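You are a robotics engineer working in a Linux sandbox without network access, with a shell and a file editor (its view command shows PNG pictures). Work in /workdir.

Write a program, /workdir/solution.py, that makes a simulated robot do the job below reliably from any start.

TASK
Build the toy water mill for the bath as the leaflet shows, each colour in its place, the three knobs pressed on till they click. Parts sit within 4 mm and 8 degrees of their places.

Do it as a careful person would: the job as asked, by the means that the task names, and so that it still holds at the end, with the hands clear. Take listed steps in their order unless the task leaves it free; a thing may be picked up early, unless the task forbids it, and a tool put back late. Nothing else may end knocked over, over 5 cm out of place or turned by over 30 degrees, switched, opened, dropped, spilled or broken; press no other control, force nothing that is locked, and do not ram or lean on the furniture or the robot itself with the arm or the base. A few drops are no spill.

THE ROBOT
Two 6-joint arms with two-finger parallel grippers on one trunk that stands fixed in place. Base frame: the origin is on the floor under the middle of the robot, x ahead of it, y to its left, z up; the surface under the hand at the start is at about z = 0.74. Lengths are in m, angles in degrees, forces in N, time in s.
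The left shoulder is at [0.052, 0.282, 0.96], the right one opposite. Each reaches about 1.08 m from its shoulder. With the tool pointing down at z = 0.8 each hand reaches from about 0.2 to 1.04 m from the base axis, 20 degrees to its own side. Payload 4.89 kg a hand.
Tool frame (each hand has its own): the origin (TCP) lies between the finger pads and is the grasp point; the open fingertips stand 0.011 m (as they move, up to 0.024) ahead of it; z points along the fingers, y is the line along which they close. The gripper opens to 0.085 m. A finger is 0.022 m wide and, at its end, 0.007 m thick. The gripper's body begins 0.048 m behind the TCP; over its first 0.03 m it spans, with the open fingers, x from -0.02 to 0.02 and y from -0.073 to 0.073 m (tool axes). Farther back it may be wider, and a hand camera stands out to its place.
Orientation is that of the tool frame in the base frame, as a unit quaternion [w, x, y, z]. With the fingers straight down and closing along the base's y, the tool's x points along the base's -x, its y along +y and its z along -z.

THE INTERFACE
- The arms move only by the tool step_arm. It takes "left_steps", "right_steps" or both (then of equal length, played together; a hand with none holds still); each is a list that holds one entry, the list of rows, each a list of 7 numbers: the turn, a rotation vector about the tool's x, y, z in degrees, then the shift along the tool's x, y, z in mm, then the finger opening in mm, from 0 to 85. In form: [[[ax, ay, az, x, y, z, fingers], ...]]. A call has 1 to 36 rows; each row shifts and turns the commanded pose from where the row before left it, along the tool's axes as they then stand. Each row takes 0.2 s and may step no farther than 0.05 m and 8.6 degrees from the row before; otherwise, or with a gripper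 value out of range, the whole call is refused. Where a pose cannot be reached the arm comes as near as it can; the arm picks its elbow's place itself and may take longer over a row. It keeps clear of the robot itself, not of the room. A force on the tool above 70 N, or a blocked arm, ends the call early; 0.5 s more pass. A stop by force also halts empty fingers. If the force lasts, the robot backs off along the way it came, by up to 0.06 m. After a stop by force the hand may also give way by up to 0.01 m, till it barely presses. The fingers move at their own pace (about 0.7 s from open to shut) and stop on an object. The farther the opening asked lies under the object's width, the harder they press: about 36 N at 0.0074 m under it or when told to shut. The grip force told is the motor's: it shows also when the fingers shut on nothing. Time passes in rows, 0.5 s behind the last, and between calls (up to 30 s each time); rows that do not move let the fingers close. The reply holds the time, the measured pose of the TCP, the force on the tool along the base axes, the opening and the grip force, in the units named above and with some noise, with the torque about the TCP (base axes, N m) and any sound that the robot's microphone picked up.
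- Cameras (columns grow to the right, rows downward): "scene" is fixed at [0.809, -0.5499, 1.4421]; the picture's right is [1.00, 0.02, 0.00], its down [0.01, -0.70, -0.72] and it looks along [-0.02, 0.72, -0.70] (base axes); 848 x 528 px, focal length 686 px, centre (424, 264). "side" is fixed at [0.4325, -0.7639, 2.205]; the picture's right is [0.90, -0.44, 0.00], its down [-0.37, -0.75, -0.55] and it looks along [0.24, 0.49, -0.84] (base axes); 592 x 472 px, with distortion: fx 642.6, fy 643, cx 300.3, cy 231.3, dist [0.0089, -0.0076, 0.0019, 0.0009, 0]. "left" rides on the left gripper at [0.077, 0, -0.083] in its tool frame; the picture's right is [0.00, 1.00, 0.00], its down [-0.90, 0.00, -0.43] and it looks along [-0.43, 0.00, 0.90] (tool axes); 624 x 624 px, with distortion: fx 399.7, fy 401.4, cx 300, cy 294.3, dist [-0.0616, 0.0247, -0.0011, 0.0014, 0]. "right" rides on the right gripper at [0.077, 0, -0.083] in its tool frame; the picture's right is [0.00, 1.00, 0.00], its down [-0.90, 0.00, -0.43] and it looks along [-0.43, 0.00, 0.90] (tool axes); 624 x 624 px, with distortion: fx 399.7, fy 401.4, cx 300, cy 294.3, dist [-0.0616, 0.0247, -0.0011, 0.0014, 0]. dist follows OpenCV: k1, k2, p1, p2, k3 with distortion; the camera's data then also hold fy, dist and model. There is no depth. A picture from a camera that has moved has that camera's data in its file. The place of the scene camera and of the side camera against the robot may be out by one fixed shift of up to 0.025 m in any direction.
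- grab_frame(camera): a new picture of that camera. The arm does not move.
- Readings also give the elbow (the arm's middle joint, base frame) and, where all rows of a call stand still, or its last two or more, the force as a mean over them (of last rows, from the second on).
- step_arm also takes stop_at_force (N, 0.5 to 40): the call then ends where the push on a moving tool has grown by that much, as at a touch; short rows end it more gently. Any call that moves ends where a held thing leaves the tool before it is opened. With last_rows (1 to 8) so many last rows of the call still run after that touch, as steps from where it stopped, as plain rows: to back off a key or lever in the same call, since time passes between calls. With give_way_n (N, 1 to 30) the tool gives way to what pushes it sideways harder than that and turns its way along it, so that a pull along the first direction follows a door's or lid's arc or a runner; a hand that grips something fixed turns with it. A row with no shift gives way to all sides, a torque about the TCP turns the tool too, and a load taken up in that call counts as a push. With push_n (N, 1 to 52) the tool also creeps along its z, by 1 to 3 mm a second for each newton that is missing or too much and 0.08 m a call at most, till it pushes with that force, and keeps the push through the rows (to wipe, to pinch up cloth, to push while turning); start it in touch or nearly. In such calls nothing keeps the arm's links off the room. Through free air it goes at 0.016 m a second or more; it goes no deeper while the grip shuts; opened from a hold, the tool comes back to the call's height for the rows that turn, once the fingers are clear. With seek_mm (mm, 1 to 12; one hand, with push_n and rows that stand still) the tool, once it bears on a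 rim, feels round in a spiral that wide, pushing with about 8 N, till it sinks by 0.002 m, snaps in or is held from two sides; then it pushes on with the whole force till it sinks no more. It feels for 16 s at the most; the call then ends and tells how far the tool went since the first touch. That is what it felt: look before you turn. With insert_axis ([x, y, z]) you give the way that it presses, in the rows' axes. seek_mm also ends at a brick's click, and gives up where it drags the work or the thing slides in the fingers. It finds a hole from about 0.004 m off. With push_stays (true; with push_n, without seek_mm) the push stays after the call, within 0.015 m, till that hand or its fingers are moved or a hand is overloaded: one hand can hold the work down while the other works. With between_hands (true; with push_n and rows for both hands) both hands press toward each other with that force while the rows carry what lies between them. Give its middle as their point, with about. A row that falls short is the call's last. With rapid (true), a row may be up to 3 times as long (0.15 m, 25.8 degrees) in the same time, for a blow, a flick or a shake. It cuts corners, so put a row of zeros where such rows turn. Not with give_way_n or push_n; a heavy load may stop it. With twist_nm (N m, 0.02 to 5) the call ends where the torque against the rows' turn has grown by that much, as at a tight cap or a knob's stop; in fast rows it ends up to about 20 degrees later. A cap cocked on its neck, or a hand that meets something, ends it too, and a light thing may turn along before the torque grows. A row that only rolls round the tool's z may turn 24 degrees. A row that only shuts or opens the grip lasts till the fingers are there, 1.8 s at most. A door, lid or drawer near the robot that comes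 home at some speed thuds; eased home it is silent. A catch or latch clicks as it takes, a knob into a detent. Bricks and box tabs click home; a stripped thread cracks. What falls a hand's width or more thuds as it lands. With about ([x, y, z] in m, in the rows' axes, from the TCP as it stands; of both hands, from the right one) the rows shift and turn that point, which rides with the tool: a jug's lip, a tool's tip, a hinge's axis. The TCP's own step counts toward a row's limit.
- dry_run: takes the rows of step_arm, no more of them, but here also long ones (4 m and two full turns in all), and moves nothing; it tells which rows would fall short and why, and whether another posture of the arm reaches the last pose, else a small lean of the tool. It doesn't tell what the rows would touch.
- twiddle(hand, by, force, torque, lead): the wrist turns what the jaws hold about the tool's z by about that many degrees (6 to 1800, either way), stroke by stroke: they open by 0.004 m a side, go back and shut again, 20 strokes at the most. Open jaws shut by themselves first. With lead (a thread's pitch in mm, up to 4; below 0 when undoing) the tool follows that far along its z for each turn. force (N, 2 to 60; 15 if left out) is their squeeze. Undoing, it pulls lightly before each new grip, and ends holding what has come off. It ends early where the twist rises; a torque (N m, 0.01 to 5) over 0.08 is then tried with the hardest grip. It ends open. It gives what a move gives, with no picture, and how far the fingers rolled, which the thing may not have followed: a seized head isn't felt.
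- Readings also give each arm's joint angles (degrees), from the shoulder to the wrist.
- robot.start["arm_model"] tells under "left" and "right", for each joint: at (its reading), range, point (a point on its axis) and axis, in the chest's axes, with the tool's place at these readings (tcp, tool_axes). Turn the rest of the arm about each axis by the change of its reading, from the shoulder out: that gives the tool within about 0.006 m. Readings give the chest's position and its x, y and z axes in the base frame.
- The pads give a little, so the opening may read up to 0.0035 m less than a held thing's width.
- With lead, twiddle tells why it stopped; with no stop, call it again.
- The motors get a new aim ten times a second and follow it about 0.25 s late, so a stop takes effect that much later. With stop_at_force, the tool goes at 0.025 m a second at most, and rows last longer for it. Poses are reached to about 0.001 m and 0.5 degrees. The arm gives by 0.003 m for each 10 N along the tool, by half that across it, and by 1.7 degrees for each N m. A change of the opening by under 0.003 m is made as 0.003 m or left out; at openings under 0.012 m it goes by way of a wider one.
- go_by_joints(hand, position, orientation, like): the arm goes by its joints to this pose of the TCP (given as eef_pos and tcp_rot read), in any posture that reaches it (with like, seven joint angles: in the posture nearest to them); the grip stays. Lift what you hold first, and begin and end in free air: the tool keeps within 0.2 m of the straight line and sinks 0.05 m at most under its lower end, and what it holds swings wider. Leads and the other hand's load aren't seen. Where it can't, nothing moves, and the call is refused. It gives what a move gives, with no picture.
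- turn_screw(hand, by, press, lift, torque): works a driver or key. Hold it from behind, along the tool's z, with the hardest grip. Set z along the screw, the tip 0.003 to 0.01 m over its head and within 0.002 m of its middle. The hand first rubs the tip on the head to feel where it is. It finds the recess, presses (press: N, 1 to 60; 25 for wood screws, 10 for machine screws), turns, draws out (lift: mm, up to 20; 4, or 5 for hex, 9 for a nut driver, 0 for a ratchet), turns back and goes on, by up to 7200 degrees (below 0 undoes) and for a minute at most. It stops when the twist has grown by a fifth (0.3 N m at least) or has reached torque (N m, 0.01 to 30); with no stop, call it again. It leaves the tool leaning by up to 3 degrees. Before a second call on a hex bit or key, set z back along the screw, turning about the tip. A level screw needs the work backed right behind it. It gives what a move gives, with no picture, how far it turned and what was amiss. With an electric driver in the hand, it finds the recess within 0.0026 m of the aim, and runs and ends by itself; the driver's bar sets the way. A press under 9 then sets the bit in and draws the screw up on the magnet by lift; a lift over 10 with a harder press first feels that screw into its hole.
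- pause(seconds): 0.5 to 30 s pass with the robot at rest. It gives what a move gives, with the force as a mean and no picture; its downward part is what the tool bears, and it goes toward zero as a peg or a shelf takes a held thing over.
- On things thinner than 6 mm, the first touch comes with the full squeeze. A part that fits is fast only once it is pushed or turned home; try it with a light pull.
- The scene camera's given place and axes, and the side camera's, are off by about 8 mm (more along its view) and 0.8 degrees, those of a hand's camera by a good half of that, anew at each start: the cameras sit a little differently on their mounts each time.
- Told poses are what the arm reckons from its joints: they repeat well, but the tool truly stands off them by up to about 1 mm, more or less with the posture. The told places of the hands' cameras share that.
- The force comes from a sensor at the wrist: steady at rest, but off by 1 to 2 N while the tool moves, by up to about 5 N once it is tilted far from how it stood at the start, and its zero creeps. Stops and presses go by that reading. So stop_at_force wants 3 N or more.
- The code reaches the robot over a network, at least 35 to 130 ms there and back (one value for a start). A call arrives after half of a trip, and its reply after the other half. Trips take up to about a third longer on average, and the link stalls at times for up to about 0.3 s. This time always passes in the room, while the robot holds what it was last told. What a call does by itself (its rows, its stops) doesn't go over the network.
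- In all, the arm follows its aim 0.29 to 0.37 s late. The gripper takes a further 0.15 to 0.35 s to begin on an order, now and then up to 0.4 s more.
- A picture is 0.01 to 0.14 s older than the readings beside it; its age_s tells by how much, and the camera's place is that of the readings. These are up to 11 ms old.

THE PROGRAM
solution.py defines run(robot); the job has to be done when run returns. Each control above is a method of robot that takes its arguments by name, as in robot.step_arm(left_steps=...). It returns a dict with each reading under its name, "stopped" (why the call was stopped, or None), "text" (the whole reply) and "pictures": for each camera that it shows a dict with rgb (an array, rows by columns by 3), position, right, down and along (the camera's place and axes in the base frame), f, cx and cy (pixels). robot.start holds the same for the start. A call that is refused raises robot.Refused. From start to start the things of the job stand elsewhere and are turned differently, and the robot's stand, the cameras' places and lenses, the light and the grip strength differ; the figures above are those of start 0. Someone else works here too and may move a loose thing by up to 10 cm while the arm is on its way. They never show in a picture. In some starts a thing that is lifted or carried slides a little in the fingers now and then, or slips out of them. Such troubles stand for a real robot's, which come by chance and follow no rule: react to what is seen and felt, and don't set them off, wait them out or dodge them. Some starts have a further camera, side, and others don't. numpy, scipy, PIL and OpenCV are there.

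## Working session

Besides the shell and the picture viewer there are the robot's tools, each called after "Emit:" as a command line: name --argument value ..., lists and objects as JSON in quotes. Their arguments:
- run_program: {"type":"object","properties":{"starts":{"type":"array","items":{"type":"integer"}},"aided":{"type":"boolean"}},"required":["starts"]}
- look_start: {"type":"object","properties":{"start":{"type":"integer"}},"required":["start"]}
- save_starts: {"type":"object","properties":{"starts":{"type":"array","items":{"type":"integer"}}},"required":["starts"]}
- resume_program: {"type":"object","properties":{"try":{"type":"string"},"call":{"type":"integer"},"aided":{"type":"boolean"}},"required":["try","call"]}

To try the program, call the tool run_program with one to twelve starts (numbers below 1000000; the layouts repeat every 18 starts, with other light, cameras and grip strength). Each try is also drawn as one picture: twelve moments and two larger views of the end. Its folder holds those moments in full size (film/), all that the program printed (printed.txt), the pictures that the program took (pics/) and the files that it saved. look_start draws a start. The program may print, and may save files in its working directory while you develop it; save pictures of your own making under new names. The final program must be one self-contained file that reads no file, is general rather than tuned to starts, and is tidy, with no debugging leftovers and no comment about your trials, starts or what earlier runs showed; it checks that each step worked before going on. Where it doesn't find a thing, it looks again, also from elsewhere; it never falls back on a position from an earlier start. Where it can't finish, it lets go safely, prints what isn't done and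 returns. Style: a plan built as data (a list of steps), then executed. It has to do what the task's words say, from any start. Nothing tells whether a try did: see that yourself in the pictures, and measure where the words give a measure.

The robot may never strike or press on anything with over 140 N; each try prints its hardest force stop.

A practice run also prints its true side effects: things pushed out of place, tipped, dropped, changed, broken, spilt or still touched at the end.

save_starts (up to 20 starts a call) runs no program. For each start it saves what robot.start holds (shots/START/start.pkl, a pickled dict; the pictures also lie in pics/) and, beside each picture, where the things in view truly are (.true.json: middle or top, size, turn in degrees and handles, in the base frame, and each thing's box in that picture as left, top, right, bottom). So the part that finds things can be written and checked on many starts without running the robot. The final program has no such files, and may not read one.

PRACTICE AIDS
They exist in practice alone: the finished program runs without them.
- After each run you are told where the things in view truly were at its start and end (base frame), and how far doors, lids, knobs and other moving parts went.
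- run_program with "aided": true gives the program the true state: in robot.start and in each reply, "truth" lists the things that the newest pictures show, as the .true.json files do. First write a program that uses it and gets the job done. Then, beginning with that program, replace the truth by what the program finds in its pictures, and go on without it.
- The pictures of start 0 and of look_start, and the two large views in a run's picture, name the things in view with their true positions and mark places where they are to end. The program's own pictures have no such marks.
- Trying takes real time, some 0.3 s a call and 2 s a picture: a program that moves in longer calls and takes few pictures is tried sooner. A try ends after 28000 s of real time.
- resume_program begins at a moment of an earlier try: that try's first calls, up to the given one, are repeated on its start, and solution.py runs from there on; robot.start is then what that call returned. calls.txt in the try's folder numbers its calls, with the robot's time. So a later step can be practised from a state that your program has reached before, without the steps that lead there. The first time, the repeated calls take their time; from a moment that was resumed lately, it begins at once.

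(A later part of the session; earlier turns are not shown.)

Emit:
run_program --starts '[80,81,82,83,84,85]'

```text
start 80: the program ran to its end; ended at 746 s after 329 calls; force stops 0; side effects: none; picture: runs/025_start80/film.png
truly, at the start (base frame, m): water mill base middle [0.911, 0.152, 0.768], turned -81.0 degrees; orange mill pillar middle [0.834, 0.375, 0.789], turned -83.0 degrees; green mill pillar middle [0.974, -0.058, 0.786], turned -68.0 degrees; orange mill pillar middle [1.026, 0.28, 0.789], turned -75.0 degrees; green mill pillar middle [0.855, -0.052, 0.786], turned -113.0 degrees; purple mill pillar middle [0.944, 0.431, 0.794], turned -84.0 degrees; red paddle wheel middle [0.82, 0.473, 0.766], turned -115.0 degrees; yellow paddle wheel middle [0.646, 0.367, 0.766], turned -87.0 degrees; pink paddle wheel middle [0.92, -0.139, 0.766], turned -121.0 degrees; long mill bridge middle [0.675, 0.178, 0.765], turned -96.0 degrees; short mill bridge middle [0.673, -0.078, 0.744], turned -98.0 degrees; mill spinner middle [0.774, -0.061, 0.747], turned -105.0 degrees; small mill funnel middle [0.76, -0.137, 0.758], turned -87.0 degrees; large mill funnel middle [0.766, 0.316, 0.762], turned -85.0 degrees; mill sieve middle [0.695, 0.459, 0.753], turned -63.0 degrees; toy buoy middle [0.779, 0.065, 0.763], turned -66.0 degrees
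truly, at the end (base frame, m): water mill base middle [0.911, 0.151, 0.768], turned -81.0 degrees; orange mill pillar middle [0.911, 0.151, 0.803], turned -161.0 degrees; green mill pillar middle [0.911, 0.151, 0.882], turned -97.0 degrees; orange mill pillar middle [0.895, 0.25, 0.803], turned -88.0 degrees; green mill pillar middle [0.896, 0.25, 0.882], turned -137.0 degrees; purple mill pillar middle [0.926, 0.052, 0.808], turned -144.0 degrees; red paddle wheel middle [0.903, 0.2, 0.788], turned -81.0 degrees; yellow paddle wheel middle [0.917, 0.102, 0.788], turned -81.0 degrees; pink paddle wheel middle [0.904, 0.2, 0.87], turned -81.0 degrees; long mill bridge middle [0.911, 0.151, 0.853], turned -81.0 degrees; short mill bridge middle [0.903, 0.201, 0.914], turned -81.0 degrees; mill spinner middle [0.926, 0.052, 0.843], turned -81.0 degrees; small mill funnel middle [0.919, 0.101, 0.846], turned -103.0 degrees; large mill funnel middle [0.903, 0.201, 0.932], turned -135.0 degrees; mill sieve middle [0.903, 0.201, 0.957], turned -87.0 degrees; toy buoy middle [0.88, 0.057, 0.778], turned -91.0 degrees
The water mill is built.

start 81: the program ran to its end; ended at 790 s after 347 calls; force stops 0; side effects: none; picture: runs/025_start81/film.png
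truly, at the start (base frame, m): water mill base middle [0.896, 0.136, 0.768], turned -90.0 degrees; orange mill pillar middle [0.854, 0.32, 0.789], turned -120.0 degrees; green mill pillar middle [0.904, -0.036, 0.786], turned -109.0 degrees; orange mill pillar middle [0.926, 0.379, 0.789], turned -54.0 degrees; green mill pillar middle [0.849, -0.04, 0.786], turned -102.0 degrees; purple mill pillar middle [1.014, 0.329, 0.794], turned -106.0 degrees; red paddle wheel middle [0.838, 0.442, 0.766], turned -70.0 degrees; yellow paddle wheel middle [0.678, 0.353, 0.766], turned -96.0 degrees; pink paddle wheel middle [0.895, -0.127, 0.766], turned -76.0 degrees; long mill bridge middle [0.667, 0.175, 0.765], turned -98.0 degrees; short mill bridge middle [0.687, -0.118, 0.744], turned -74.0 degrees; mill spinner middle [0.783, -0.034, 0.747], turned -82.0 degrees; small mill funnel middle [0.799, -0.107, 0.758], turned -101.0 degrees; large mill funnel middle [0.768, 0.326, 0.762], turned -101.0 degrees; mill sieve middle [0.758, 0.477, 0.753], turned -92.0 degrees; toy buoy middle [0.769, 0.035, 0.763], turned -104.0 degrees
truly, at the end (base frame, m): water mill base middle [0.896, 0.136, 0.768], turned -90.0 degrees; orange mill pillar middle [0.896, 0.237, 0.803], turned 168.0 degrees; green mill pillar middle [0.896, 0.237, 0.882], turned 173.0 degrees; orange mill pillar middle [0.896, 0.137, 0.803], turned -111.0 degrees; green mill pillar middle [0.896, 0.137, 0.882], turned -134.0 degrees; purple mill pillar middle [0.897, 0.036, 0.808], turned -165.0 degrees; red paddle wheel middle [0.896, 0.186, 0.788], turned -89.0 degrees; yellow paddle wheel middle [0.896, 0.086, 0.788], turned -90.0 degrees; pink paddle wheel middle [0.897, 0.186, 0.87], turned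 -90.0 degrees; long mill bridge middle [0.896, 0.136, 0.853], turned -90.0 degrees; short mill bridge middle [0.896, 0.187, 0.914], turned -90.0 degrees; mill spinner middle [0.897, 0.036, 0.843], turned -90.0 degrees; small mill funnel middle [0.897, 0.085, 0.846], turned -159.0 degrees; large mill funnel middle [0.896, 0.187, 0.932], turned -166.0 degrees; mill sieve middle [0.895, 0.187, 0.957], turned -127.0 degrees; toy buoy middle [0.853, 0.048, 0.778], turned -27.0 degrees
Trouble: the left hand met something on its way down
The water mill is built.

start 82: the program ran to its end; ended at 1316 s after 491 calls; force stops 0; side effects: none; picture: runs/025_start82/film.png
truly, at the start (base frame, m): water mill base middle [0.864, 0.155, 0.768], turned -91.0 degrees; orange mill pillar middle [0.865, 0.354, 0.789], turned -54.0 degrees; green mill pillar middle [0.928, -0.034, 0.786], turned -90.0 degrees; orange mill pillar middle [0.921, 0.376, 0.789], turned -95.0 degrees; green mill pillar middle [0.839, -0.017, 0.786], turned -112.0 degrees; purple mill pillar middle [0.998, 0.33, 0.794], turned -63.0 degrees; red paddle wheel middle [0.802, 0.463, 0.766], turned -108.0 degrees; yellow paddle wheel middle [0.662, 0.357, 0.766], turned -106.0 degrees; pink paddle wheel middle [0.891, -0.12, 0.766], turned -89.0 degrees; long mill bridge middle [0.652, 0.164, 0.765], turned -91.0 degrees; short mill bridge middle [0.689, -0.086, 0.744], turned -89.0 degrees; mill spinner middle [0.772, -0.045, 0.747], turned -92.0 degrees; small mill funnel middle [0.77, -0.116, 0.758], turned -86.0 degrees; large mill funnel middle [0.755, 0.349, 0.762], turned -96.0 degrees; mill sieve middle [0.694, 0.445, 0.753], turned -88.0 degrees; toy buoy middle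 [0.739, 0.05, 0.763], turned -105.0 degrees
truly, at the end (base frame, m): water mill base middle [0.864, 0.155, 0.768], turned -91.0 degrees; orange mill pillar middle [0.867, 0.256, 0.803], turned 1.0 degrees; green mill pillar middle [0.928, -0.034, 0.786], turned -90.0 degrees; orange mill pillar middle [0.864, 0.156, 0.803], turned 177.0 degrees; green mill pillar middle [0.826, -0.026, 0.751], turned -52.0 degrees; purple mill pillar middle [0.862, 0.055, 0.808], turned -109.0 degrees; red paddle wheel middle [0.865, 0.205, 0.788], turned -92.0 degrees; yellow paddle wheel middle [0.862, 0.106, 0.788], turned -92.0 degrees; pink paddle wheel middle [0.866, 0.205, 0.87], turned -92.0 degrees; long mill bridge middle [0.865, 0.155, 0.853], turned -91.0 degrees; short mill bridge middle [0.689, -0.086, 0.744], turned -89.0 degrees; mill spinner middle [0.862, 0.055, 0.843], turned 180.0 degrees; small mill funnel middle [0.954, 0.162, 0.758], turned 121.0 degrees; large mill funnel middle [0.755, 0.349, 0.762], turned -96.0 degrees; mill sieve middle [0.694, 0.445, 0.753], turned -88.0 degrees; toy buoy middle [0.818, 0.068, 0.778], turned -94.0 degrees
Trouble: the left hand met something on its way down
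Trouble: the small funnel couldn't be grasped as it lay
Trouble: the small funnel couldn't be grasped as it lay
Trouble: the small funnel couldn't be grasped as it lay
Trouble: the small funnel couldn't be grasped as it lay
Trouble: the small funnel couldn't be grasped as it lay
Trouble: the small funnel couldn't be grasped as it lay
Trouble: the small funnel couldn't be grasped as it lay
Trouble: the small funnel couldn't be grasped as it lay
Trouble: the small funnel couldn't be grasped as it lay
Trouble: the small funnel couldn't be grasped as it lay
Trouble: the small funnel couldn't be grasped as it lay
Trouble: the small funnel couldn't be grasped as it lay
Not done: small funnel, left green pillar, middle green pillar, short bridge, left white knob, middle white knob, large funnel, sieve

start 83: the program ran to its end; ended at 912 s after 392 calls; force stops 0; side effects: none; picture: runs/025_start83/film.png
truly, at the start (base frame, m): water mill base middle [0.887, 0.154, 0.768], turned -96.0 degrees; orange mill pillar middle [0.764, 0.284, 0.789], turned -95.0 degrees; green mill pillar middle [0.995, 0.054, 0.786], turned -74.0 degrees; orange mill pillar middle [0.942, 0.352, 0.789], turned -93.0 degrees; green mill pillar middle [0.901, -0.024, 0.786], turned -84.0 degrees; purple mill pillar middle [0.924, 0.395, 0.794], turned -54.0 degrees; red paddle wheel middle [0.805, 0.472, 0.766], turned -87.0 degrees; yellow paddle wheel middle [0.677, 0.349, 0.766], turned -81.0 degrees; pink paddle wheel middle [0.927, -0.171, 0.766], turned -65.0 degrees; long mill bridge middle [0.695, 0.166, 0.765], turned -90.0 degrees; short mill bridge middle [0.656, -0.066, 0.744], turned -99.0 degrees; mill spinner middle [0.758, -0.026, 0.747],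 turned -84.0 degrees; small mill funnel middle [0.812, -0.148, 0.758], turned -120.0 degrees; large mill funnel middle [0.808, 0.38, 0.762], turned -99.0 degrees; mill sieve middle [0.718, 0.49, 0.753], turned -93.0 degrees; toy buoy middle [0.758, 0.039, 0.763], turned -80.0 degrees
truly, at the end (base frame, m): water mill base middle [0.887, 0.154, 0.768], turned -96.0 degrees; orange mill pillar middle [0.887, 0.154, 0.803], turned -177.0 degrees; green mill pillar middle [0.898, 0.254, 0.882], turned -112.0 degrees; orange mill pillar middle [0.897, 0.253, 0.803], turned 17.0 degrees; green mill pillar middle [0.887, 0.155, 0.882], turned -134.0 degrees; purple mill pillar middle [0.876, 0.055, 0.808], turned -112.0 degrees; red paddle wheel middle [0.892, 0.204, 0.788], turned -96.0 degrees; yellow paddle wheel middle [0.881, 0.105, 0.788], turned -96.0 degrees; pink paddle wheel middle [0.892, 0.204, 0.87], turned -96.0 degrees; long mill bridge middle [0.887, 0.154, 0.853], turned -96.0 degrees; short mill bridge middle [0.892, 0.204, 0.914], turned -96.0 degrees; mill spinner middle [0.876, 0.054, 0.843], turned -96.0 degrees; small mill funnel middle [0.881, 0.104, 0.846], turned -155.0 degrees; large mill funnel middle [0.892, 0.205, 0.932], turned -59.0 degrees; mill sieve middle [0.892, 0.205, 0.957], turned -128.0 degrees; toy buoy middle [0.833, 0.071, 0.778], turned -76.0 degrees
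Trouble: the pink wheel isn't between the fingers
Trouble: the pink wheel couldn't be grasped as it lay
The water mill is built.

start 84: the program ran to its end; ended at 1277 s after 524 calls; force stops 0; side effects: none; picture: runs/025_start84/film.png
truly, at the start (base frame, m): water mill base middle [0.905, 0.145, 0.768], turned -88.0 degrees; orange mill pillar middle [0.838, 0.361, 0.789], turned -89.0 degrees; green mill pillar middle [0.906, -0.046, 0.786], turned -70.0 degrees; orange mill pillar middle [0.889, 0.342, 0.789], turned -116.0 degrees; green mill pillar middle [0.954, -0.056, 0.786], turned -78.0 degrees; purple mill pillar middle [0.928, 0.384, 0.794], turned -91.0 degrees; red paddle wheel middle [0.783, 0.445, 0.766], turned -85.0 degrees; yellow paddle wheel middle [0.69, 0.341, 0.766], turned -106.0 degrees; pink paddle wheel middle [0.969, -0.142, 0.766], turned -62.0 degrees; long mill bridge middle [0.669, 0.159, 0.765], turned -88.0 degrees; short mill bridge middle [0.758, -0.155, 0.744], turned -90.0 degrees; mill spinner middle [0.771, 0.025, 0.747], turned -55.0 degrees; small mill funnel middle [0.869, -0.14, 0.758], turned -104.0 degrees; large mill funnel middle [0.773, 0.33, 0.762], turned -95.0 degrees; mill sieve middle [0.689, 0.473, 0.753], turned -91.0 degrees; toy buoy middle [0.845, -0.047, 0.763], turned -119.0 degrees
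truly, at the end (base frame, m): water mill base middle [0.904, 0.145, 0.768], turned -88.0 degrees; orange mill pillar middle [0.904, 0.145, 0.803], turned -157.0 degrees; green mill pillar middle [0.901, 0.245, 0.882], turned -76.0 degrees; orange mill pillar middle [0.901, 0.245, 0.803], turned 174.0 degrees; green mill pillar middle [0.904, 0.146, 0.882], turned -122.0 degrees; purple mill pillar middle [0.907, 0.045, 0.808], turned -135.0 degrees; red paddle wheel middle [0.903, 0.196, 0.788], turned -89.0 degrees; yellow paddle wheel middle [0.904, 0.096, 0.788], turned -88.0 degrees; pink paddle wheel middle [0.902, 0.195, 0.87], turned -88.0 degrees; long mill bridge middle [0.904, 0.145, 0.853], turned -88.0 degrees; short mill bridge middle [0.902, 0.196, 0.914], turned -88.0 degrees; mill spinner middle [0.906, 0.045, 0.843], turned -89.0 degrees; small mill funnel middle [0.906, 0.095, 0.846], turned -116.0 degrees; large mill funnel middle [0.902, 0.195, 0.932], turned -154.0 degrees; mill sieve middle [0.902, 0.195, 0.957], turned -116.0 degrees; toy buoy middle [0.862, 0.056, 0.778], turned -75.0 degrees
Trouble: the red wheel slipped out of the fingers
Trouble: the red knob slipped out of the fingers
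Trouble: the red knob couldn't be grasped as it lay
Trouble: the red knob isn't where it was
Trouble: the white knob slipped out of the fingers
The water mill is built.

start 85: the program ran to its end; ended at 1208 s after 497 calls; force stops 0; side effects: none; picture: runs/025_start85/film.png
truly, at the start (base frame, m): water mill base middle [0.895, 0.132, 0.768], turned -92.0 degrees; orange mill pillar middle [0.868, 0.327, 0.789], turned -74.0 degrees; green mill pillar middle [0.961, -0.039, 0.786], turned -86.0 degrees; orange mill pillar middle [0.794, 0.274, 0.789], turned -86.0 degrees; green mill pillar middle [0.909, -0.053, 0.786], turned -74.0 degrees; purple mill pillar middle [1.006, 0.365, 0.794], turned -105.0 degrees; red paddle wheel middle [0.845, 0.417, 0.766], turned -94.0 degrees; yellow paddle wheel middle [0.683, 0.345, 0.766], turned -84.0 degrees; pink paddle wheel middle [0.918, -0.174, 0.766], turned -73.0 degrees; long mill bridge middle [0.687, 0.142, 0.765], turned -87.0 degrees; short mill bridge middle [0.667, -0.117, 0.744], turned -109.0 degrees; mill spinner middle [0.768, 0.013, 0.747], turned -95.0 degrees; small mill funnel middle [0.754, -0.115, 0.758], turned -81.0 degrees; large mill funnel middle [0.766, 0.342, 0.762], turned -88.0 degrees; mill sieve middle [0.764, 0.509, 0.753], turned -106.0 degrees; toy buoy middle [0.861, -0.037, 0.763], turned -86.0 degrees
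truly, at the end (base frame, m): water mill base middle [0.894, 0.131, 0.768], turned -92.0 degrees; orange mill pillar middle [0.897, 0.231, 0.803], turned -129.0 degrees; green mill pillar middle [0.898, 0.231, 0.882], turned -115.0 degrees; orange mill pillar middle [0.894, 0.131, 0.803], turned -149.0 degrees; green mill pillar middle [0.894, 0.132, 0.882], turned -131.0 degrees; purple mill pillar middle [0.891, 0.031, 0.808], turned 81.0 degrees; red paddle wheel middle [0.896, 0.181, 0.788], turned -92.0 degrees; yellow paddle wheel middle [0.893, 0.081, 0.788], turned -92.0 degrees; pink paddle wheel middle [0.896, 0.18, 0.87], turned -92.0 degrees; long mill bridge middle [0.894, 0.131, 0.853], turned -92.0 degrees; short mill bridge middle [0.896, 0.181, 0.914], turned -92.0 degrees; mill spinner middle [0.891, 0.03, 0.843], turned -92.0 degrees; small mill funnel middle [0.892, 0.08, 0.846], turned -108.0 degrees; large mill funnel middle [0.896, 0.181, 0.932], turned -150.0 degrees; mill sieve middle [0.897, 0.181, 0.957], turned -141.0 degrees; toy buoy middle [0.847, 0.044, 0.778], turned -14.0 degrees
Trouble: the purple pillar slipped out of the fingers
Trouble: the purple pillar couldn't be grasped as it lay
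Trouble: the purple pillar couldn't be grasped as it lay
Trouble: the purple pillar couldn't be grasped as it lay
The water mill is built.
```

```bash
cd /workdir; cmp solution.py dev/final_candidate.py && echo same; ls runs | tail -20; ls runs/025_start82 runs/025_start82/film; cat runs/025_start82/printed.txt
```

```text
same
022_start68
022_start69
022_start70
022_start71
022_start72
022_start73
023_start74
023_start75
023_start76
023_start77
023_start78
023_start79
024_start76
024_start77
025_start80
025_start81
025_start82
025_start83
025_start84
025_start85
runs/025_start82:
calls.txt
film
film.png
pics
printed.txt
solution.py

runs/025_start82/film:
00_0s.png
01_66s.png
02_98s.png
03_159s.png
04_219s.png
05_304s.png
06_381s.png
07_529s.png
08_747s.png
09_1001s.png
10_1128s.png
11_1316s.png
Trouble: the left hand met something on its way down
Trouble: the small funnel couldn't be grasped as it lay
Trouble: the small funnel couldn't be grasped as it lay
Trouble: the small funnel couldn't be grasped as it lay
Trouble: the small funnel couldn't be grasped as it lay
Trouble: the small funnel couldn't be grasped as it lay
Trouble: the small funnel couldn't be grasped as it lay
Trouble: the small funnel couldn't be grasped as it lay
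Trouble: the small funnel couldn't be grasped as it lay
Trouble: the small funnel couldn't be grasped as it lay
Trouble: the small funnel couldn't be grasped as it lay
Trouble: the small funnel couldn't be grasped as it lay
Trouble: the small funnel couldn't be grasped as it lay
Not done: small funnel, left green pillar, middle green pillar, short bridge, left white knob, middle white knob, large funnel, sieve
```

View /workdir/runs/025_start82/film.png

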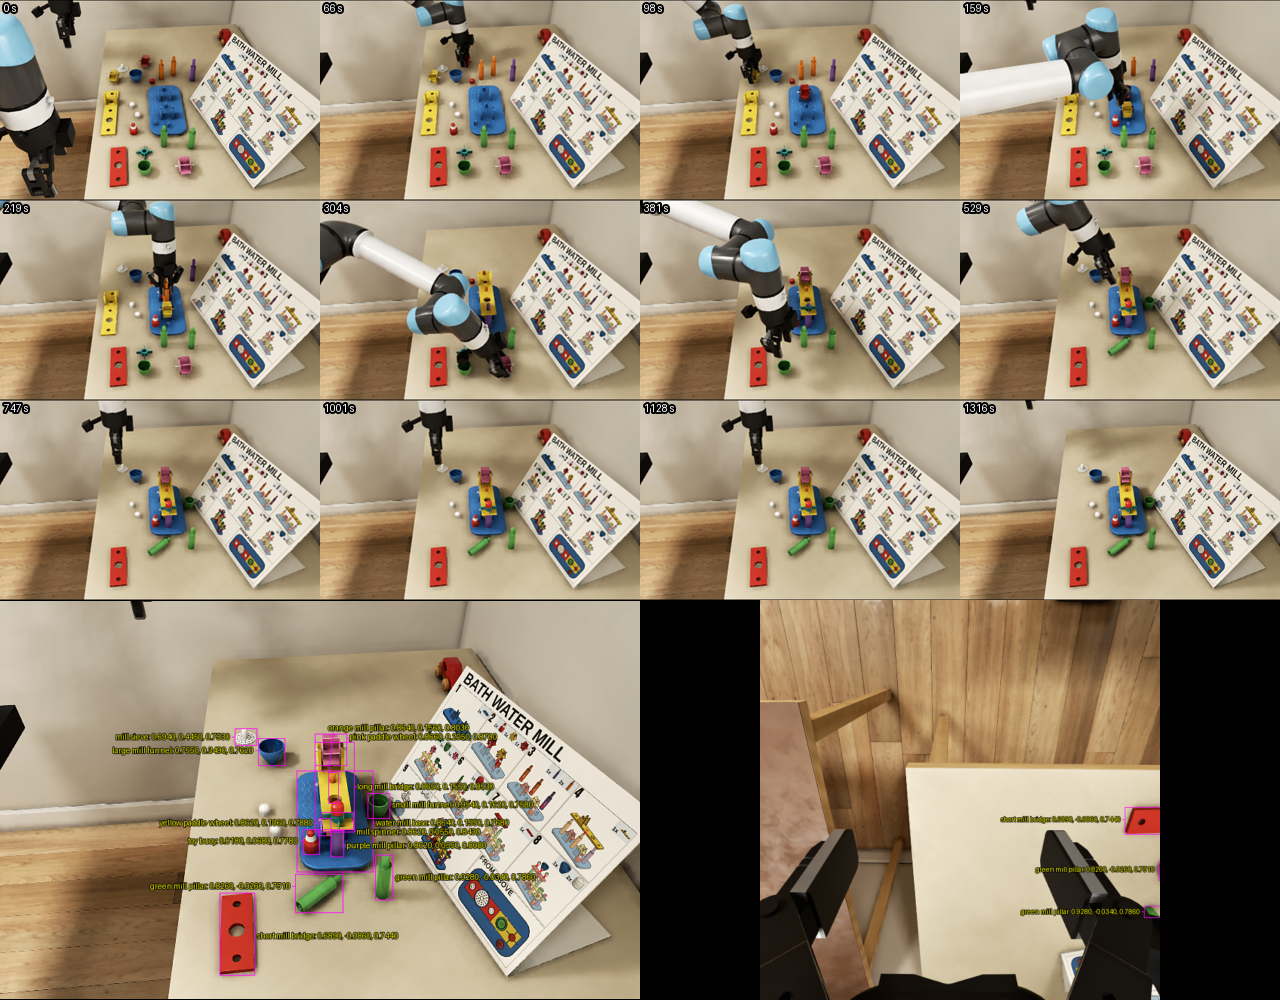

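```bash
cd /workdir; cut -c1-220 runs/025_start82/calls.txt | awk 'NR>0' | sed -n '1,5p'; wc -l runs/025_start82/calls.txt; awk '{print}' runs/025_start82/calls.txt | cut -c1-200 | grep -n -E "3[7-9][0-9]\.|4[0-9][0-9]\.|5[0-3][0-9]\." | head -150; ls runs/025_start82/pics | wc -l
```

```text
1 3.1 s step_arm
2 6.0 s step_arm
3 6.0 s grab_frame
4 8.3 s step_arm
5 8.4 s grab_frame
491 runs/025_start82/calls.txt
156:156 373.7 s step_arm
157:157 380.9 s step_arm
158:158 381.0 s grab_frame
159:159 386.0 s step_arm
160:160 386.1 s grab_frame
161:161 388.0 s step_arm
162:162 390.4 s step_arm
163:163 394.3 s step_arm
164:164 394.4 s grab_frame
165:165 397.8 s step_arm
166:166 397.9 s grab_frame
167:167 399.7 s step_arm
168:168 402.7 s step_arm
169:169 404.0 s step_arm
170:170 406.4 s step_arm
171:171 406.5 s grab_frame
172:172 411.3 s step_arm
173:173 411.3 s grab_frame
174:174 416.9 s step_arm
175:175 416.9 s grab_frame
176:176 419.0 s step_arm
177:177 421.5 s step_arm
178:178 426.2 s step_arm
179:179 426.2 s grab_frame
180:180 428.0 s step_arm
181:181 428.3 s grab_frame
182:182 430.0 s step_arm
183:183 433.4 s step_arm
184:184 434.6 s step_arm
185:185 437.1 s step_arm
186:186 437.2 s grab_frame
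187:187 440.2 s step_arm
188:188 440.2 s grab_frame
189:189 442.1 s step_arm
190:190 444.2 s step_arm
191:191 445.6 s step_arm
192:192 447.1 s step_arm
193:193 448.5 s step_arm
194:194 450.5 s step_arm
195:195 455.1 s step_arm
196:196 457.9 s step_arm
197:197 458.0 s grab_frame
198:198 462.1 s step_arm
199:199 462.2 s grab_frame
200:200 463.7 s step_arm
201:201 466.1 s step_arm
202:202 470.8 s step_arm
203:203 470.9 s grab_frame
204:204 472.4 s step_arm
205:205 474.9 s step_arm
206:206 479.8 s step_arm
207:207 479.8 s grab_frame
208:208 481.6 s step_arm
209:209 487.2 s step_arm
210:210 488.6 s step_arm
211:211 491.1 s step_arm
212:212 494.6 s step_arm
213:213 494.6 s grab_frame
214:214 496.9 s step_arm
215:215 497.0 s grab_frame
216:216 499.9 s step_arm
217:217 499.9 s grab_frame
218:218 502.2 s step_arm
219:219 502.3 s grab_frame
220:220 505.2 s step_arm
221:221 509.9 s step_arm
222:222 509.9 s grab_frame
223:223 512.0 s step_arm
224:224 512.0 s grab_frame
225:225 514.7 s step_arm
226:226 514.8 s grab_frame
227:227 523.6 s step_arm
228:228 529.3 s step_arm
229:229 529.4 s grab_frame
230:230 533.5 s step_arm
231:231 533.5 s grab_frame
394
```

```bash
cd /workdir; cat src/70_job.py
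```

```text
# ---------------------------------------------------------------------------------------------
# What is known of the parts.
# ---------------------------------------------------------------------------------------------

# How far a pose may be off, as three shifts and three turns: of a part that has stayed where it was, of one at its
# place in the mill, of one about to be gripped, and of one that lies steady or has slid in the fingers (tool axes).
UNMOVED, SEATED = (0.8, 0.8, 0.3, 0.1, 0.1, 0.5), (1.5, 1.5, 1.5, 0.4, 0.4, 1.5)
BETWEEN_FINGERS = (1.5, 1.5, 0.4, 0.1, 0.1, 1.5)
STEADY, SLID = (0.7, 0.3, 0.7, 0.5, 0.7, 0.5), (1.5, 0.3, 2, 0.5, 4, 0.5)


class World:
    """The parts, loose or built in, and their poses; a lost part has none."""

    def __init__(self):
        self.leaflet, self.base = Part("leaflet"), Part("base")
        self.loose = [Part(kind) for kind in KINDS for step in PLAN if step.kind == kind]
        self.built = {"base": self.base}

    @property
    def known(self):
        return [part for part in [self.leaflet, *self.built.values(), *self.loose] if part.pose is not None]

    @property
    def lost(self):
        return [part for part in self.loose if part.pose is None]

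    def terrain(self, without=None, floor=TRAVEL_FLOOR):
        return Terrain([part for part in self.known if part is not without], floor)

    def neighbours(self, part, place):
        """The loose parts that may be in a hand's way at this part or at its place, the nearest first."""
        near = KDTree(np.vstack([part.points(4), Part(part.kind, place).points(4)])[:, :2])
        gaps = {other: np.min(near.query(points[:, :2])[0] - 0.6 * (points[:, 2] - TABLE))
                for other in self.loose if other is not part and other.pose is not None for points in [other.points(4)]}
        return sorted((other for other in gaps if gaps[other] < 15), key=gaps.get)

    def lying_over(self, part, place):
        """The loose parts that would keep this one from coming down to its place."""
        points = Part(part.kind, place).points(3)
        return [other for other in self.neighbours(part, place) if Terrain([other]).overlaps(points, 0)[0] > 2]

    def follow(self, part, views):
        """Updates a part's pose from the pictures; tells whether it is still about there."""
        fit = fit_part(part, part.settled(part.pose), views, self.known, ON_TABLE, (14, 7, 3, 2.5))
        there = confirmed(part, fit, views, self.known)
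        if there:
            part.pose = fit.pose
        return there

    def find_site(self, views):
        """Looks for the base and the leaflet, unless they are known; tells whether both now are."""
        base, leaflet = self.base, self.leaflet
        if base.pose is None:
            fit = find(base, views, self.known)
            base.pose = fit and max(fit.pose, turned_round(base, fit.pose), key=partial(buoy_peg_relief, views))
        if base.pose is not None and leaflet.pose is None:
            leaflet.pose = find_leaflet(leaflet, base, views)
        return leaflet.pose is not None

    def fit_base(self, pose, views):
        """The base's fit near a pose, with all that stands on it; None unless the pictures pin it down there."""
        for _ in range(3):
            change = pose @ inverse(self.base.pose)
            others = [Part(part.kind, change @ part.pose) if part in self.built.values() else part
                      for part in self.known if part is not self.base]
            fit = fit_part(self.base, pose, views, others, ON_TABLE, (14, 7, 3, 2.5))
            if mismatch(self.base.shape, fit.pose, pose) < 2:
                return fit if fit.spread[:2].max() < 1 and confirmed(self.base, fit, views, others) else None
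            pose = self.base.laid(fit.pose)
        return None

    def base_guesses(self, views):
        """Where the base may have been moved to, going by it and by the bridges that stand on it."""
        beside = [part for part in self.known if part not in self.built.values()]
        for name in self.built.keys() & {"base", "long bridge", "short bridge"}:
            deck, (x, y, z) = self.built[name], PLACES[name]
            for pose in lying_guesses(deck, views, beside, shift(z=z)):
                pose = pose if pose[:, 0] @ self.base.pose[:, 0] > 0 else turned_round(deck, pose)
                yield pose @ shift(-x, -y, -z)

    def follow_base(self, views):
        """Updates the pose of the base and of all that stands on it, and looks for it if it has been moved."""
        base, old = self.base, self.base.laid(self.base.pose)
        fit = fit_part(base, old, views, self.known, UNMOVED, (6, 3, 2.5))
        if fit.support < 0.7:
            fits = filter(None, (self.fit_base(pose, views) for pose in [old, *self.base_guesses(views)]))
            elsewhere = max(fits, key=lambda fit: fit.count, default=None)
            if elsewhere and elsewhere.count > 1.3 * fit.count and elsewhere.support > 1.2 * fit.support:
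                fit = elsewhere
            elif not self.mill_shows(views):
                raise Mishap("the mill isn't where it was")
        change = fit.pose @ inverse(base.pose)
        for part in self.built.values():
            part.pose = change @ part.pose

    def mill_fits(self, views):
        return {part: fit_part(part, part.pose, views, self.known, UNMOVED, (4, 2.5)) for part in self.built.values()}

    def mill_shows(self, views):
        """Whether the pictures show as much of the mill's outlines as they should."""
        fits = self.mill_fits(views).values()
        return sum(fit.count for fit in fits) + 6 > 0.35 * sum(fit.expected for fit in fits)

    def absent(self, views):
        """The parts of the mill that the pictures should show, but show neither by outline nor by colour."""
        return [part for part, fit in self.mill_fits(views).items()
                if fit.expected >= 20 and fit.support < 0.25 and coverage(part, part.pose, views, self.known) < 0.3]

    def search(self, part, views, fallen):
        """Looks for a part in the pictures; tells whether it was found."""
        hints = [self.place_of(step) for step in PLAN if step.kind == part.kind and self.is_open(step)]
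        if part.pose is not None:
            hints, part.pose = [part.pose], None
        fit = find(part, views, self.known, fallen, hints)
        part.pose = fit and fit.pose
        return fit is not None

    def is_open(self, step):
        return step.name not in self.built and self.is_borne(step)

    def is_borne(self, step):
        return all(name in self.built for name in step.on)

    def place_of(self, step, views=()):
        """Where the step's part belongs, going by the parts that take it as the pictures show them."""
        place = self.base.pose @ shift(*step.place)
        spots, offsets = [], []
        for name in step.on:
            support = self.built[name]
            nominal = self.base.pose @ shift(*PLACES[name])
            spot = apply(nominal, (0, 0, support.mesh.high[2])) if support.shape.turned else place[:3, 3]
            if views and support is not self.base:
                freedom = 1, 1, 0.2, 0.3, 0.3, 0.3
                support.pose = fit_part(support, support.pose, views, self.known, freedom, (6, 3, 2.5)).pose
            twin = min(support.pose @ support.shape.twins, key=lambda pose: norm((pose - nominal)[:3, :3].ravel()))
            spots.append(spot)
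            offsets.append((apply(twin @ inverse(nominal), spot) - spot) * [1, 1, 0])
        centre, offset = np.mean(spots, 0), np.mean(offsets, 0)
        levers = (spots - centre) * [1, 1, 0]
        yaw = np.degrees(np.cross(levers, offsets)[:, 2].sum() / (np.sum(levers ** 2) + 1))
        return moved(place, np.r_[offset, yaw * Z], centre)

    def seen_in_place(self, step, views):
        """Whether the pictures show the step's part at its place."""
        part, place = self.built[step.name], self.place_of(step)
        axis, spins = np.array(part.shape.axis), range(0, 90, 15) if part.shape.spins else [0]
        freedom = SEATED + 10 * part.shape.spins * np.r_[0, 0, 0, axis]
        fits = [fit_part(part, place @ turn(axis, spin), views, self.known, freedom, (8, 4, 2.5), place[:3, :3])
                for spin in spins]
        fit = max(fits, key=lambda fit: fit.support * fit.count)
        there = fit.support > 0.45 if fit.expected >= 15 else coverage(part, fit.pose, views, self.known) > 0.6
        there = there and Part(part.kind, fit.pose).is_at(place)
        if there:
            part.pose = fit.pose
        return there

    def build_in(self, step, part):
        self.loose.remove(part)
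        self.built[step.name] = part

    def take_back(self, step):
        part = self.built.pop(step.name)
        self.loose.append(part)
        part.pose = None


# ---------------------------------------------------------------------------------------------
# The job.
# ---------------------------------------------------------------------------------------------

def stance(x, y, z, yaw=0, lean=0):
    return shift(x, y, z) @ turn(Z, yaw) @ turn(Y, -lean) @ DOWN


# Tool poses and finger openings from which the hands' cameras see the kit, and then the table's far corners.
LOOKOUTS = {"left": [(stance(710, 170, 990), 85), (stance(810, 190, 1020, -25, 22), 45),
                     (stance(810, 390, 1020, 25, 22), 85), (stance(700, 430, 990), 45)],
            "right": [(stance(700, -130, 990), 85), (stance(810, -150, 1020, -15, 22), 45),
                      (stance(800, -30, 1020, 30, 22), 85)]}
FAR_LOOKOUTS = {"left": [(stance(720, 620, 1000), 85), (stance(830, 560, 1010, 30, 25), 45),
                         (stance(900, 380, 1000, -90, 10), 85)],
                "right": [(stance(700, -400, 1000), 85), (stance(840, -340, 1010, -20, 25), 45),
                          (stance(900, -90, 1000, 90, 10), 85)]}
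PARKING = {"left": stance(520, 500, 1040), "right": stance(520, -480, 1040)}
ATTEMPTS, REGRASPS = 12, 4
# Where to aim, from a part's place, on each try to lower it home.
NUDGES = [(0, 0), (0, 0), (1.5, 0), (-1.5, 0), (0, 1.5), (0, -1.5)]
HARDEST_PRESS = 52.0


@dataclass
class Hold:
    """A part in a hand: its pose in the tool frame, where it was taken, and whether the camera shows it so."""
    arm: Arm
    part: Part
    grip: Grip
    pose: np.ndarray
    origin: np.ndarray
    seen: bool = True

    @property
    def sag(self):
        """How much lower than thought the part may hang."""
        return 0 if self.seen else 30

    def tool_for(self, pose):
        return pose @ inverse(self.pose)


def centred(pose, grip):
    """A part's pose in the tool frame once the pads have closed on it."""
    middle, across = apply(pose, grip.middle), pose[:3, :3] @ grip.across
    square = step_between(np.eye(4), swing(across, Y))[3:]
    return moved(pose, np.r_[0, -middle[1], 0, square], middle)


class Builder:
    """Carries out the steps of the plan."""

    def __init__(self, robot):
        self.arms, self.world = [Arm(robot, side) for side in LOOKOUTS], World()
        self.troubles = Mishap, robot.Refused, ValueError
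        self.hold, self.calibrated, self.clicked = None, set(), set()
        self.failed_tools, self.failures, self.doubts = [], Counter(), set()

    # Moving

    def held_by(self, arm):
        return self.hold if self.hold and self.hold.arm is arm else None

    def cargo(self, arm, opening):
        """Points on the hand and on what it holds, in the tool frame."""
        points, hold = hand_points(round(opening)), self.held_by(arm)
        if not hold:
            return points
        return np.vstack([points, apply(hold.pose, hold.part.mesh.surface(6)[0]) - hold.sag * arm.aim[2, :3]])

    def terrain(self, arm):
        """What the hand has to keep clear of. It goes low only with a part, and only if all others are in sight."""
        low = self.held_by(arm) and self.world.lost == [self.hold.part]
        return self.world.terrain(floor=CARRY_FLOOR if low else TRAVEL_FLOOR)

    def go(self, arm, waypoints, **options):
        """A move that has to come to its end."""
        arrived = arm.move(waypoints, **options)
        self.check_hold(arm)
        if not arrived:
            raise Mishap(f"the {arm.side} hand was stopped on its way")

    def check_hold(self, arm):
        hold = self.held_by(arm)
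        if hold and arm.width < arm.opening + 1.2:
            self.hold = None
            raise Mishap(f"the {hold.part.kind} slipped out of the fingers")

    def travel(self, arm, goal, opening=None):
        """Takes the hand through free air to as near over the goal as that allows, the other one out of its way."""
        for other in self.arms:
            if other is not arm:
                self.park(other)
        self.fly(arm, goal, opening)

    def park(self, arm):
        if norm((arm.aim - PARKING[arm.side])[:3, 3]) > 5:
            self.fly(arm, PARKING[arm.side], None)

    def fly(self, arm, goal, opening):
        self.lift(arm)
        terrain, cargo = self.terrain(arm), self.cargo(arm, max(arm.width, opening or 0))
        way = route(arm, terrain.clear_of(goal, cargo), terrain, cargo, low=bool(self.held_by(arm)))
        self.go(arm, way, stride=32, opening=opening)
        arm.trust_readings()

    def lift(self, arm):
        rise = self.terrain(arm).travel_rise(apply(arm.aim, self.cargo(arm, arm.width)))
        if rise > 5:
            self.go(arm, [raised(arm.aim, rise * share) for share in (0.03, 0.08, 0.16, 0.3, 0.5, 0.75, 1)])

    def descend(self, arm, tool):
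        """Squares the hand up over a pose and brings it straight down there, minding any touch."""
        over = raised(tool, max(arm.aim[2, 3] - tool[2, 3] - 5, 0))
        arrived = arm.move([over, tool], stop_at_force=6)
        self.check_hold(arm)
        if not arrived and arm.pose[2, 3] > tool[2, 3] + 2:
            self.failed_tools.append(tool)
            raise Mishap(f"the {arm.side} hand met something on its way down")
        if not arrived:
            self.go(arm, [raised(tool, arm.pose[2, 3] + 0.7 - tool[2, 3])])

    def feel_down(self, arm, tool):
        """Lowers the hand slowly till it touches, or to a little under the pose; gives how far over it that is."""
        arm.move([raised(tool, -2)], stride=1.5, stop_at_force=5)
        self.check_hold(arm)
        return arm.pose[2, 3] - tool[2, 3]

    # Seeing

    def look(self, arm):
        """A picture from the hand, which also updates how a part lies in its fingers."""
        view, hold = arm.look(), self.held_by(arm)
        if hold:
            view.carried = Part(hold.part.kind, view.tool @ hold.pose)
            self.follow_held(view)
        return view

    def look_at_mill(self, arm):
        """A picture that updates where the mill stands. A part that it misses is looked into, once for each step."""
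        view, step = self.look(arm), self.next_step()
        self.world.follow_base([view])
        for part in self.world.absent([view]):
< truncated lines 314-326 >
...          views.append(self.look(arm))
        return views

    def calibrate(self, views):
        """Calibrates the cameras that still need it; tells whether both are now good."""
        for arm in self.arms:
            own = [view for view in views if view.arm is arm]
            if own and arm not in self.calibrated:
                balance_colours(arm, own)
                if calibrate_mount(arm, own) > 0.6:
                    self.calibrated.add(arm)
        return len(self.calibrated) == len(self.arms)

    def inspect(self, point):
        """Close, slanting pictures of a point from three sides."""
        arms, views = self.arms if point[1] > -40 else self.arms[::-1], []
        for yaws in ((0,), (115, 80, 50), (-115, -80, -50)):
            for yaw, arm, lean in itertools.product(yaws, arms, (25, 12, 0)):
                pose = stance(*point, yaw, lean) @ shift(2 * (25 - lean), 0, -120)
                if arm.reaches(self.world.terrain().clear_of(pose, hand_points(85))):
                    with suppress(Mishap):
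                        self.travel(arm, pose, 85)
                        views.append(self.look(arm))
                        break
        return views

    def survey(self):
        """Looks over the table with both hands, and finds anew whatever isn't where it was."""
        world, views = self.world, self.look_from(LOOKOUTS)
        first = world.base.pose is None
        if not (self.calibrate(views) and world.find_site(views)):
            views += self.look_from(FAR_LOOKOUTS)
            if not self.calibrate(views):
                raise Mishap("a hand's camera doesn't show its fingers clearly")
            world.find_site(views)
        if world.base.pose is None:
            raise Mishap("the base isn't seen")
        world.follow_base(views)
        self.verify([step for step in PLAN if step.name in world.built], views)
        for part in world.loose:
            if part.pose is not None and not world.follow(part, views):
                part.pose = None
        if first:
            for part in world.lost:
                world.search(part, views, fallen=False)
        for part in world.lost:
            self.track_down(part, views)
        if world.lost:
            views += self.look_from(FAR_LOOKOUTS) + self.inspect(world.base.middle)
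        for part in world.lost:
            self.track_down(part, views)

    def verify(self, steps, views):
        """Takes back the steps whose parts aren't seen at their places, neither in these pictures nor from close by."""
        world = self.world
        for step in steps:
            if not world.is_borne(step) or not (world.seen_in_place(step, views) or world.seen_in_place(
                    step, self.inspect(world.built[step.name].middle))):
                world.take_back(step)
                self.clicked.discard(step.name)

    def track_down(self, part, views):
        """Finds a part that may have fallen and sees from close by how it lies. Pictures of a false find join views."""
        world = self.world
        for _ in range(2):
            close = world.search(part, views, fallen=True) and self.inspect(part.middle)
            if not close:
                return
            if world.search(part, close, fallen=True):
                part.pose = part.settled(knob_pose(part, close, world.known) if part.shape is KNOB else part.pose)
                return
            views += close

    def follow_held(self, view):
        """Checks how the part lies in the fingers: as it did, or slid down."""
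        part, others = view.carried, self.world.known

        def refit(drop, freedom):
            return fit_part(part, raised(part.pose, -drop), [view], others, freedom, (7, 3.5, 2.5), view.tool[:3, :3])

        steady = refit(0, STEADY)
        slid = max((refit(drop, SLID) for drop in (0, 3, 6, 9, 13)), key=lambda fit: fit.count)
        fit = slid if slid.count > 1.12 * steady.count + 3 and slid.support > steady.support + 0.05 else steady
        if fit.support > 0.38:
            part.pose, self.hold.pose = fit.pose, inverse(view.tool) @ fit.pose
        self.hold.seen = fit.support > 0.38 or coverage(part, part.pose, [view], others) > 0.8

    # Handling

    def planner(self, part):
        part.pose = part.settled(part.pose)
        return Planner(self.arms, part, self.world.terrain(part), self.failed_tools)

    def take(self, part, carry):
        """Grasps a loose part."""
        world, arm, grasp, width = self.world, carry.arm, carry.grasp, carry.grasp.grip.width
        planned = part.pose = part.pose @ carry.start_twin
        self.travel(arm, planned @ grasp.tool, width + 2 * TAKE_GAP)
        if not world.follow(part, [self.look(arm)]) or mismatch(part.shape, part.pose, planned) > 8:
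            self.failed_tools.append(planned @ grasp.tool)
            part.pose = None
            raise Mishap(f"the {part.kind} isn't where it was")
        self.descend(arm, part.settled(part.pose) @ grasp.tool)
        view = self.look(arm)
        fit, part.pose = fit_part(part, part.settled(part.pose), [view], world.known, BETWEEN_FINGERS), None
        if fit.support < 0.15 and fit.expected > 20:
            self.failed_tools.append(arm.pose)
            raise Mishap(f"the {part.kind} isn't between the fingers")
        arm.grip(width - 6.5)
        if abs(arm.width - width) > 3.5:
            self.failed_tools.append(arm.pose)
            arm.grip(width + 2 * TAKE_GAP)
            raise Mishap(f"the fingers missed the {part.kind}")
        self.hold = Hold(arm, part, grasp.grip, centred(inverse(view.tool) @ fit.pose, grasp.grip), fit.pose)

    def release(self):
        hold, self.hold = self.hold, None
        hold.part.pose = hold.arm.pose @ hold.pose
        hold.arm.grip(hold.grip.width + 2 * RELEASE_GAP)

    def put_down(self, pose):
        """Sets the held part on the table."""
        hold, arm = self.hold, self.hold.arm
        self.travel(arm, hold.tool_for(pose))
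        self.look(arm)
        self.descend(arm, raised(hold.tool_for(pose), 9 + hold.sag))
        self.feel_down(arm, hold.tool_for(pose))
        self.release()
        self.lift(arm)

    def transfer(self, part, carry):
        """Takes a part to a stopover."""
        self.take(part, carry)
        self.put_down(carry.stop.release @ carry.end_twin)
        part.pose = carry.stop.rest

    def shove(self, part):
        """Pushes a part along with shut fingertips, after which it has to be found anew."""
        shove = self.planner(part).best_shove()
        if shove:
            arm, end = shove.arm, shift(*shove.way) @ shove.start
            self.travel(arm, shove.start, 0)
            self.descend(arm, shove.start)
            self.failed_tools.append(shove.start)
            arm.move([end], stride=3, stop_at_force=8)
            self.go(arm, [shift(*-shove.way / 10) @ arm.aim])
            self.lift(arm)
        part.pose = None

    def make_way(self, others, stuck):
        """Sets aside the first of the others that can be grasped; if none can, shoves the part that is stuck."""
        for other in others:
            carry = self.planner(other).aside()
            if carry:
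                self.transfer(other, carry)
                return
        self.shove(stuck)

    def hover(self, arm, goal, opening=None):
        """Brings the hand over a pose that depends on where the mill stands, and gives its picture from there."""
        for _ in range(3):
            tool = goal()
            self.travel(arm, tool, opening)
            view = self.look_at_mill(arm)
            if norm((goal() - tool)[:3, 3]) < 12:
                return view
        raise Mishap("the mill doesn't stay where it is")

    def insert(self, step, twin):
        """Brings the held part to its place and lowers it till it sits."""
        world, hold, arm = self.world, self.hold, self.hold.arm

        def goal(*views):
            return hold.tool_for(world.place_of(step, views) @ twin)

        overview = self.hover(arm, goal)
        tool = goal(overview)
        depth = world.terrain().overlaps(apply(world.place_of(step), hold.part.mesh.surface(2)[0]), 4)[0]
        for nudge in NUDGES:
            self.descend(arm, raised(tool, depth + 10))
            arm.trust_readings()
            before, tool = tool, goal(overview, self.look_at_mill(arm))
            if not hold.seen or norm((tool - before)[:2, 3]) > 10:
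                raise Mishap(f"the {step.name} isn't seen over its place")
            aimed = shift(*nudge) @ tool
            self.go(arm, [raised(aimed, depth + 4)], stride=4)
            short = self.feel_down(arm, aimed)
            if short < min(depth / 2, 6):
                return
            self.go(arm, [raised(arm.aim, depth + 10 - short)], stride=6)
        raise Mishap(f"the {step.name} doesn't go into its place")

    def press(self, step):
        """Presses a knob down with shut fingertips till it clicks."""
        world, knob = self.world, self.world.built[step.name]
        knob.pose = world.place_of(step)
        arm, tip = pressing_stance(self.arms, knob, world.terrain(knob))
        self.hover(arm, lambda: knob.pose @ tip, 0)
        for nudge in NUDGES[1:]:
            if self.bear_down(arm, shift(*nudge) @ knob.pose @ tip):
                self.clicked.add(step.name)
                return
        raise Mishap(f"the {step.name} didn't click")

    def bear_down(self, arm, tool):
        """Touches down at a pose, pushes harder and harder, and lets up; tells whether a click was heard."""
        clicks = arm.clicks
        self.descend(arm, raised(tool, 7))
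        self.feel_down(arm, tool)
        touch = arm.aim
        for depth in range(5, 45, 5):
            if arm.clicks > clicks or arm.force[2] > HARDEST_PRESS:
                break
            arm.move([raised(touch, -depth)], stride=2.5)
        self.go(arm, [raised(touch, 8)], stride=5)
        return arm.clicks > clicks

    def free_hand(self):
        """Sets down what the hand still holds, if it can be where it was taken, to be looked at anew."""
        hold, terrain = self.hold, self.world.terrain()
        part, spots = hold.part, free_spots(terrain, hold.part.mesh.radius, 4)
        middle = apply(hold.origin, part.mesh.middle)
        for pose in [hold.origin] + [part.laid(shift(*spot - middle) @ hold.origin) for spot in spots]:
            if self.hold and terrain.overlaps(apply(pose, part.mesh.surface(4)[0]), 0)[0] < 5:
                with suppress(Mishap):
                    self.put_down(pose)
        part.pose = None
        if self.hold:
            raise Mishap(f"there is no room to set the {part.kind} down")

    # The steps

    def choose(self, step):
        """The loose part to use for a step: the one that lies nearest to its place."""
        place = self.world.place_of(step)
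        parts = [part for part in self.world.loose if part.kind == step.kind and part.pose is not None]
        if not parts:
            raise Mishap(f"no {step.kind} is found")
        return min(parts, key=lambda part: norm(part.middle - place[:3, 3]))

    def add(self, step):
        """Takes a part to its place, by way of the table if one grasp won't do, and lets it go there."""
        world, part = self.world, self.choose(step)
        for _ in range(REGRASPS):
            place = world.place_of(step)
            if part.is_at(place):
                world.build_in(step, part)
                return
            blockers, end = world.lying_over(part, place), Stop(place, place)
            if blockers:
                self.make_way(blockers, blockers[0])
                raise Mishap(f"something lay over the {step.name}'s place")
            carry = self.planner(part).first_leg(end)
            if not carry:
                self.make_way(world.neighbours(part, place), part)
                raise Mishap(f"the {part.kind} couldn't be grasped as it lay")
            if carry.stop is end:
                break
            self.transfer(part, carry)
        else:
            raise Mishap(f"the {part.kind} can't be turned the right way")
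        self.take(part, carry)
        clicks = carry.arm.clicks
        try:
            self.insert(step, carry.end_twin)
        except Mishap:
            if self.hold:
                self.failed_tools.append(self.hold.tool_for(place @ carry.end_twin))
            raise
        self.release()
        world.build_in(step, part)
        if carry.arm.clicks > clicks:
            self.clicked.add(step.name)
        self.check(step, carry.arm)

    def check(self, step, arm):
        """Makes sure that a part is at its place now that the hand has left it."""
        self.lift(arm)
        self.verify([step], [self.look_at_mill(arm)])
        if step.name not in self.world.built:
            raise Mishap(f"the {step.name} isn't seen at its place")

    def is_done(self, step):
        return step.name in self.world.built and (not step.clicks or step.name in self.clicked)

    def perform(self, step):
        if step.name not in self.world.built:
            self.add(step)
        if not self.is_done(step):
            self.press(step)

    def next_step(self):
        """The first step that isn't done; None if there is none, or if it has failed too often."""
        step = next((step for step in PLAN if not self.is_done(step)), None)
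        return step if self.failures[step] < ATTEMPTS else None

    def build(self):
        """Works through the plan. After any trouble, and at the end, it looks everything over."""
        in_doubt = True
        while self.next_step():
            try:
                if self.hold:
                    self.free_hand()
                if in_doubt:
                    self.survey()
                in_doubt = False
                self.perform(self.next_step())
                if not self.next_step():
                    in_doubt = True
                    self.verify(PLAN, self.inspect(self.world.built["long bridge"].middle))
            except self.troubles as trouble:
                print(f"Trouble: {trouble}")
                self.failures[self.next_step()] += 1
                in_doubt = True

    def let_go(self):
        """Lowers what the hand still holds till it rests on something, and opens the fingers."""
        arm = self.hold.arm
        arm.move([raised(arm.aim, TABLE - arm.aim[2, 3])], stop_at_force=5)
        self.release()

    def finish(self):
        for action in (self.free_hand, self.let_go):
            with suppress(*self.troubles):
                if self.hold:
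                    action()
        for arm in self.arms:
            with suppress(*self.troubles):
                self.park(arm)


def run(robot):
    builder = Builder(robot)
    try:
        builder.build()
    finally:
        builder.finish()
    missing = [step.name for step in PLAN if not builder.is_done(step)]
    print("Not done: " + ", ".join(missing) if missing else "The water mill is built.")
```

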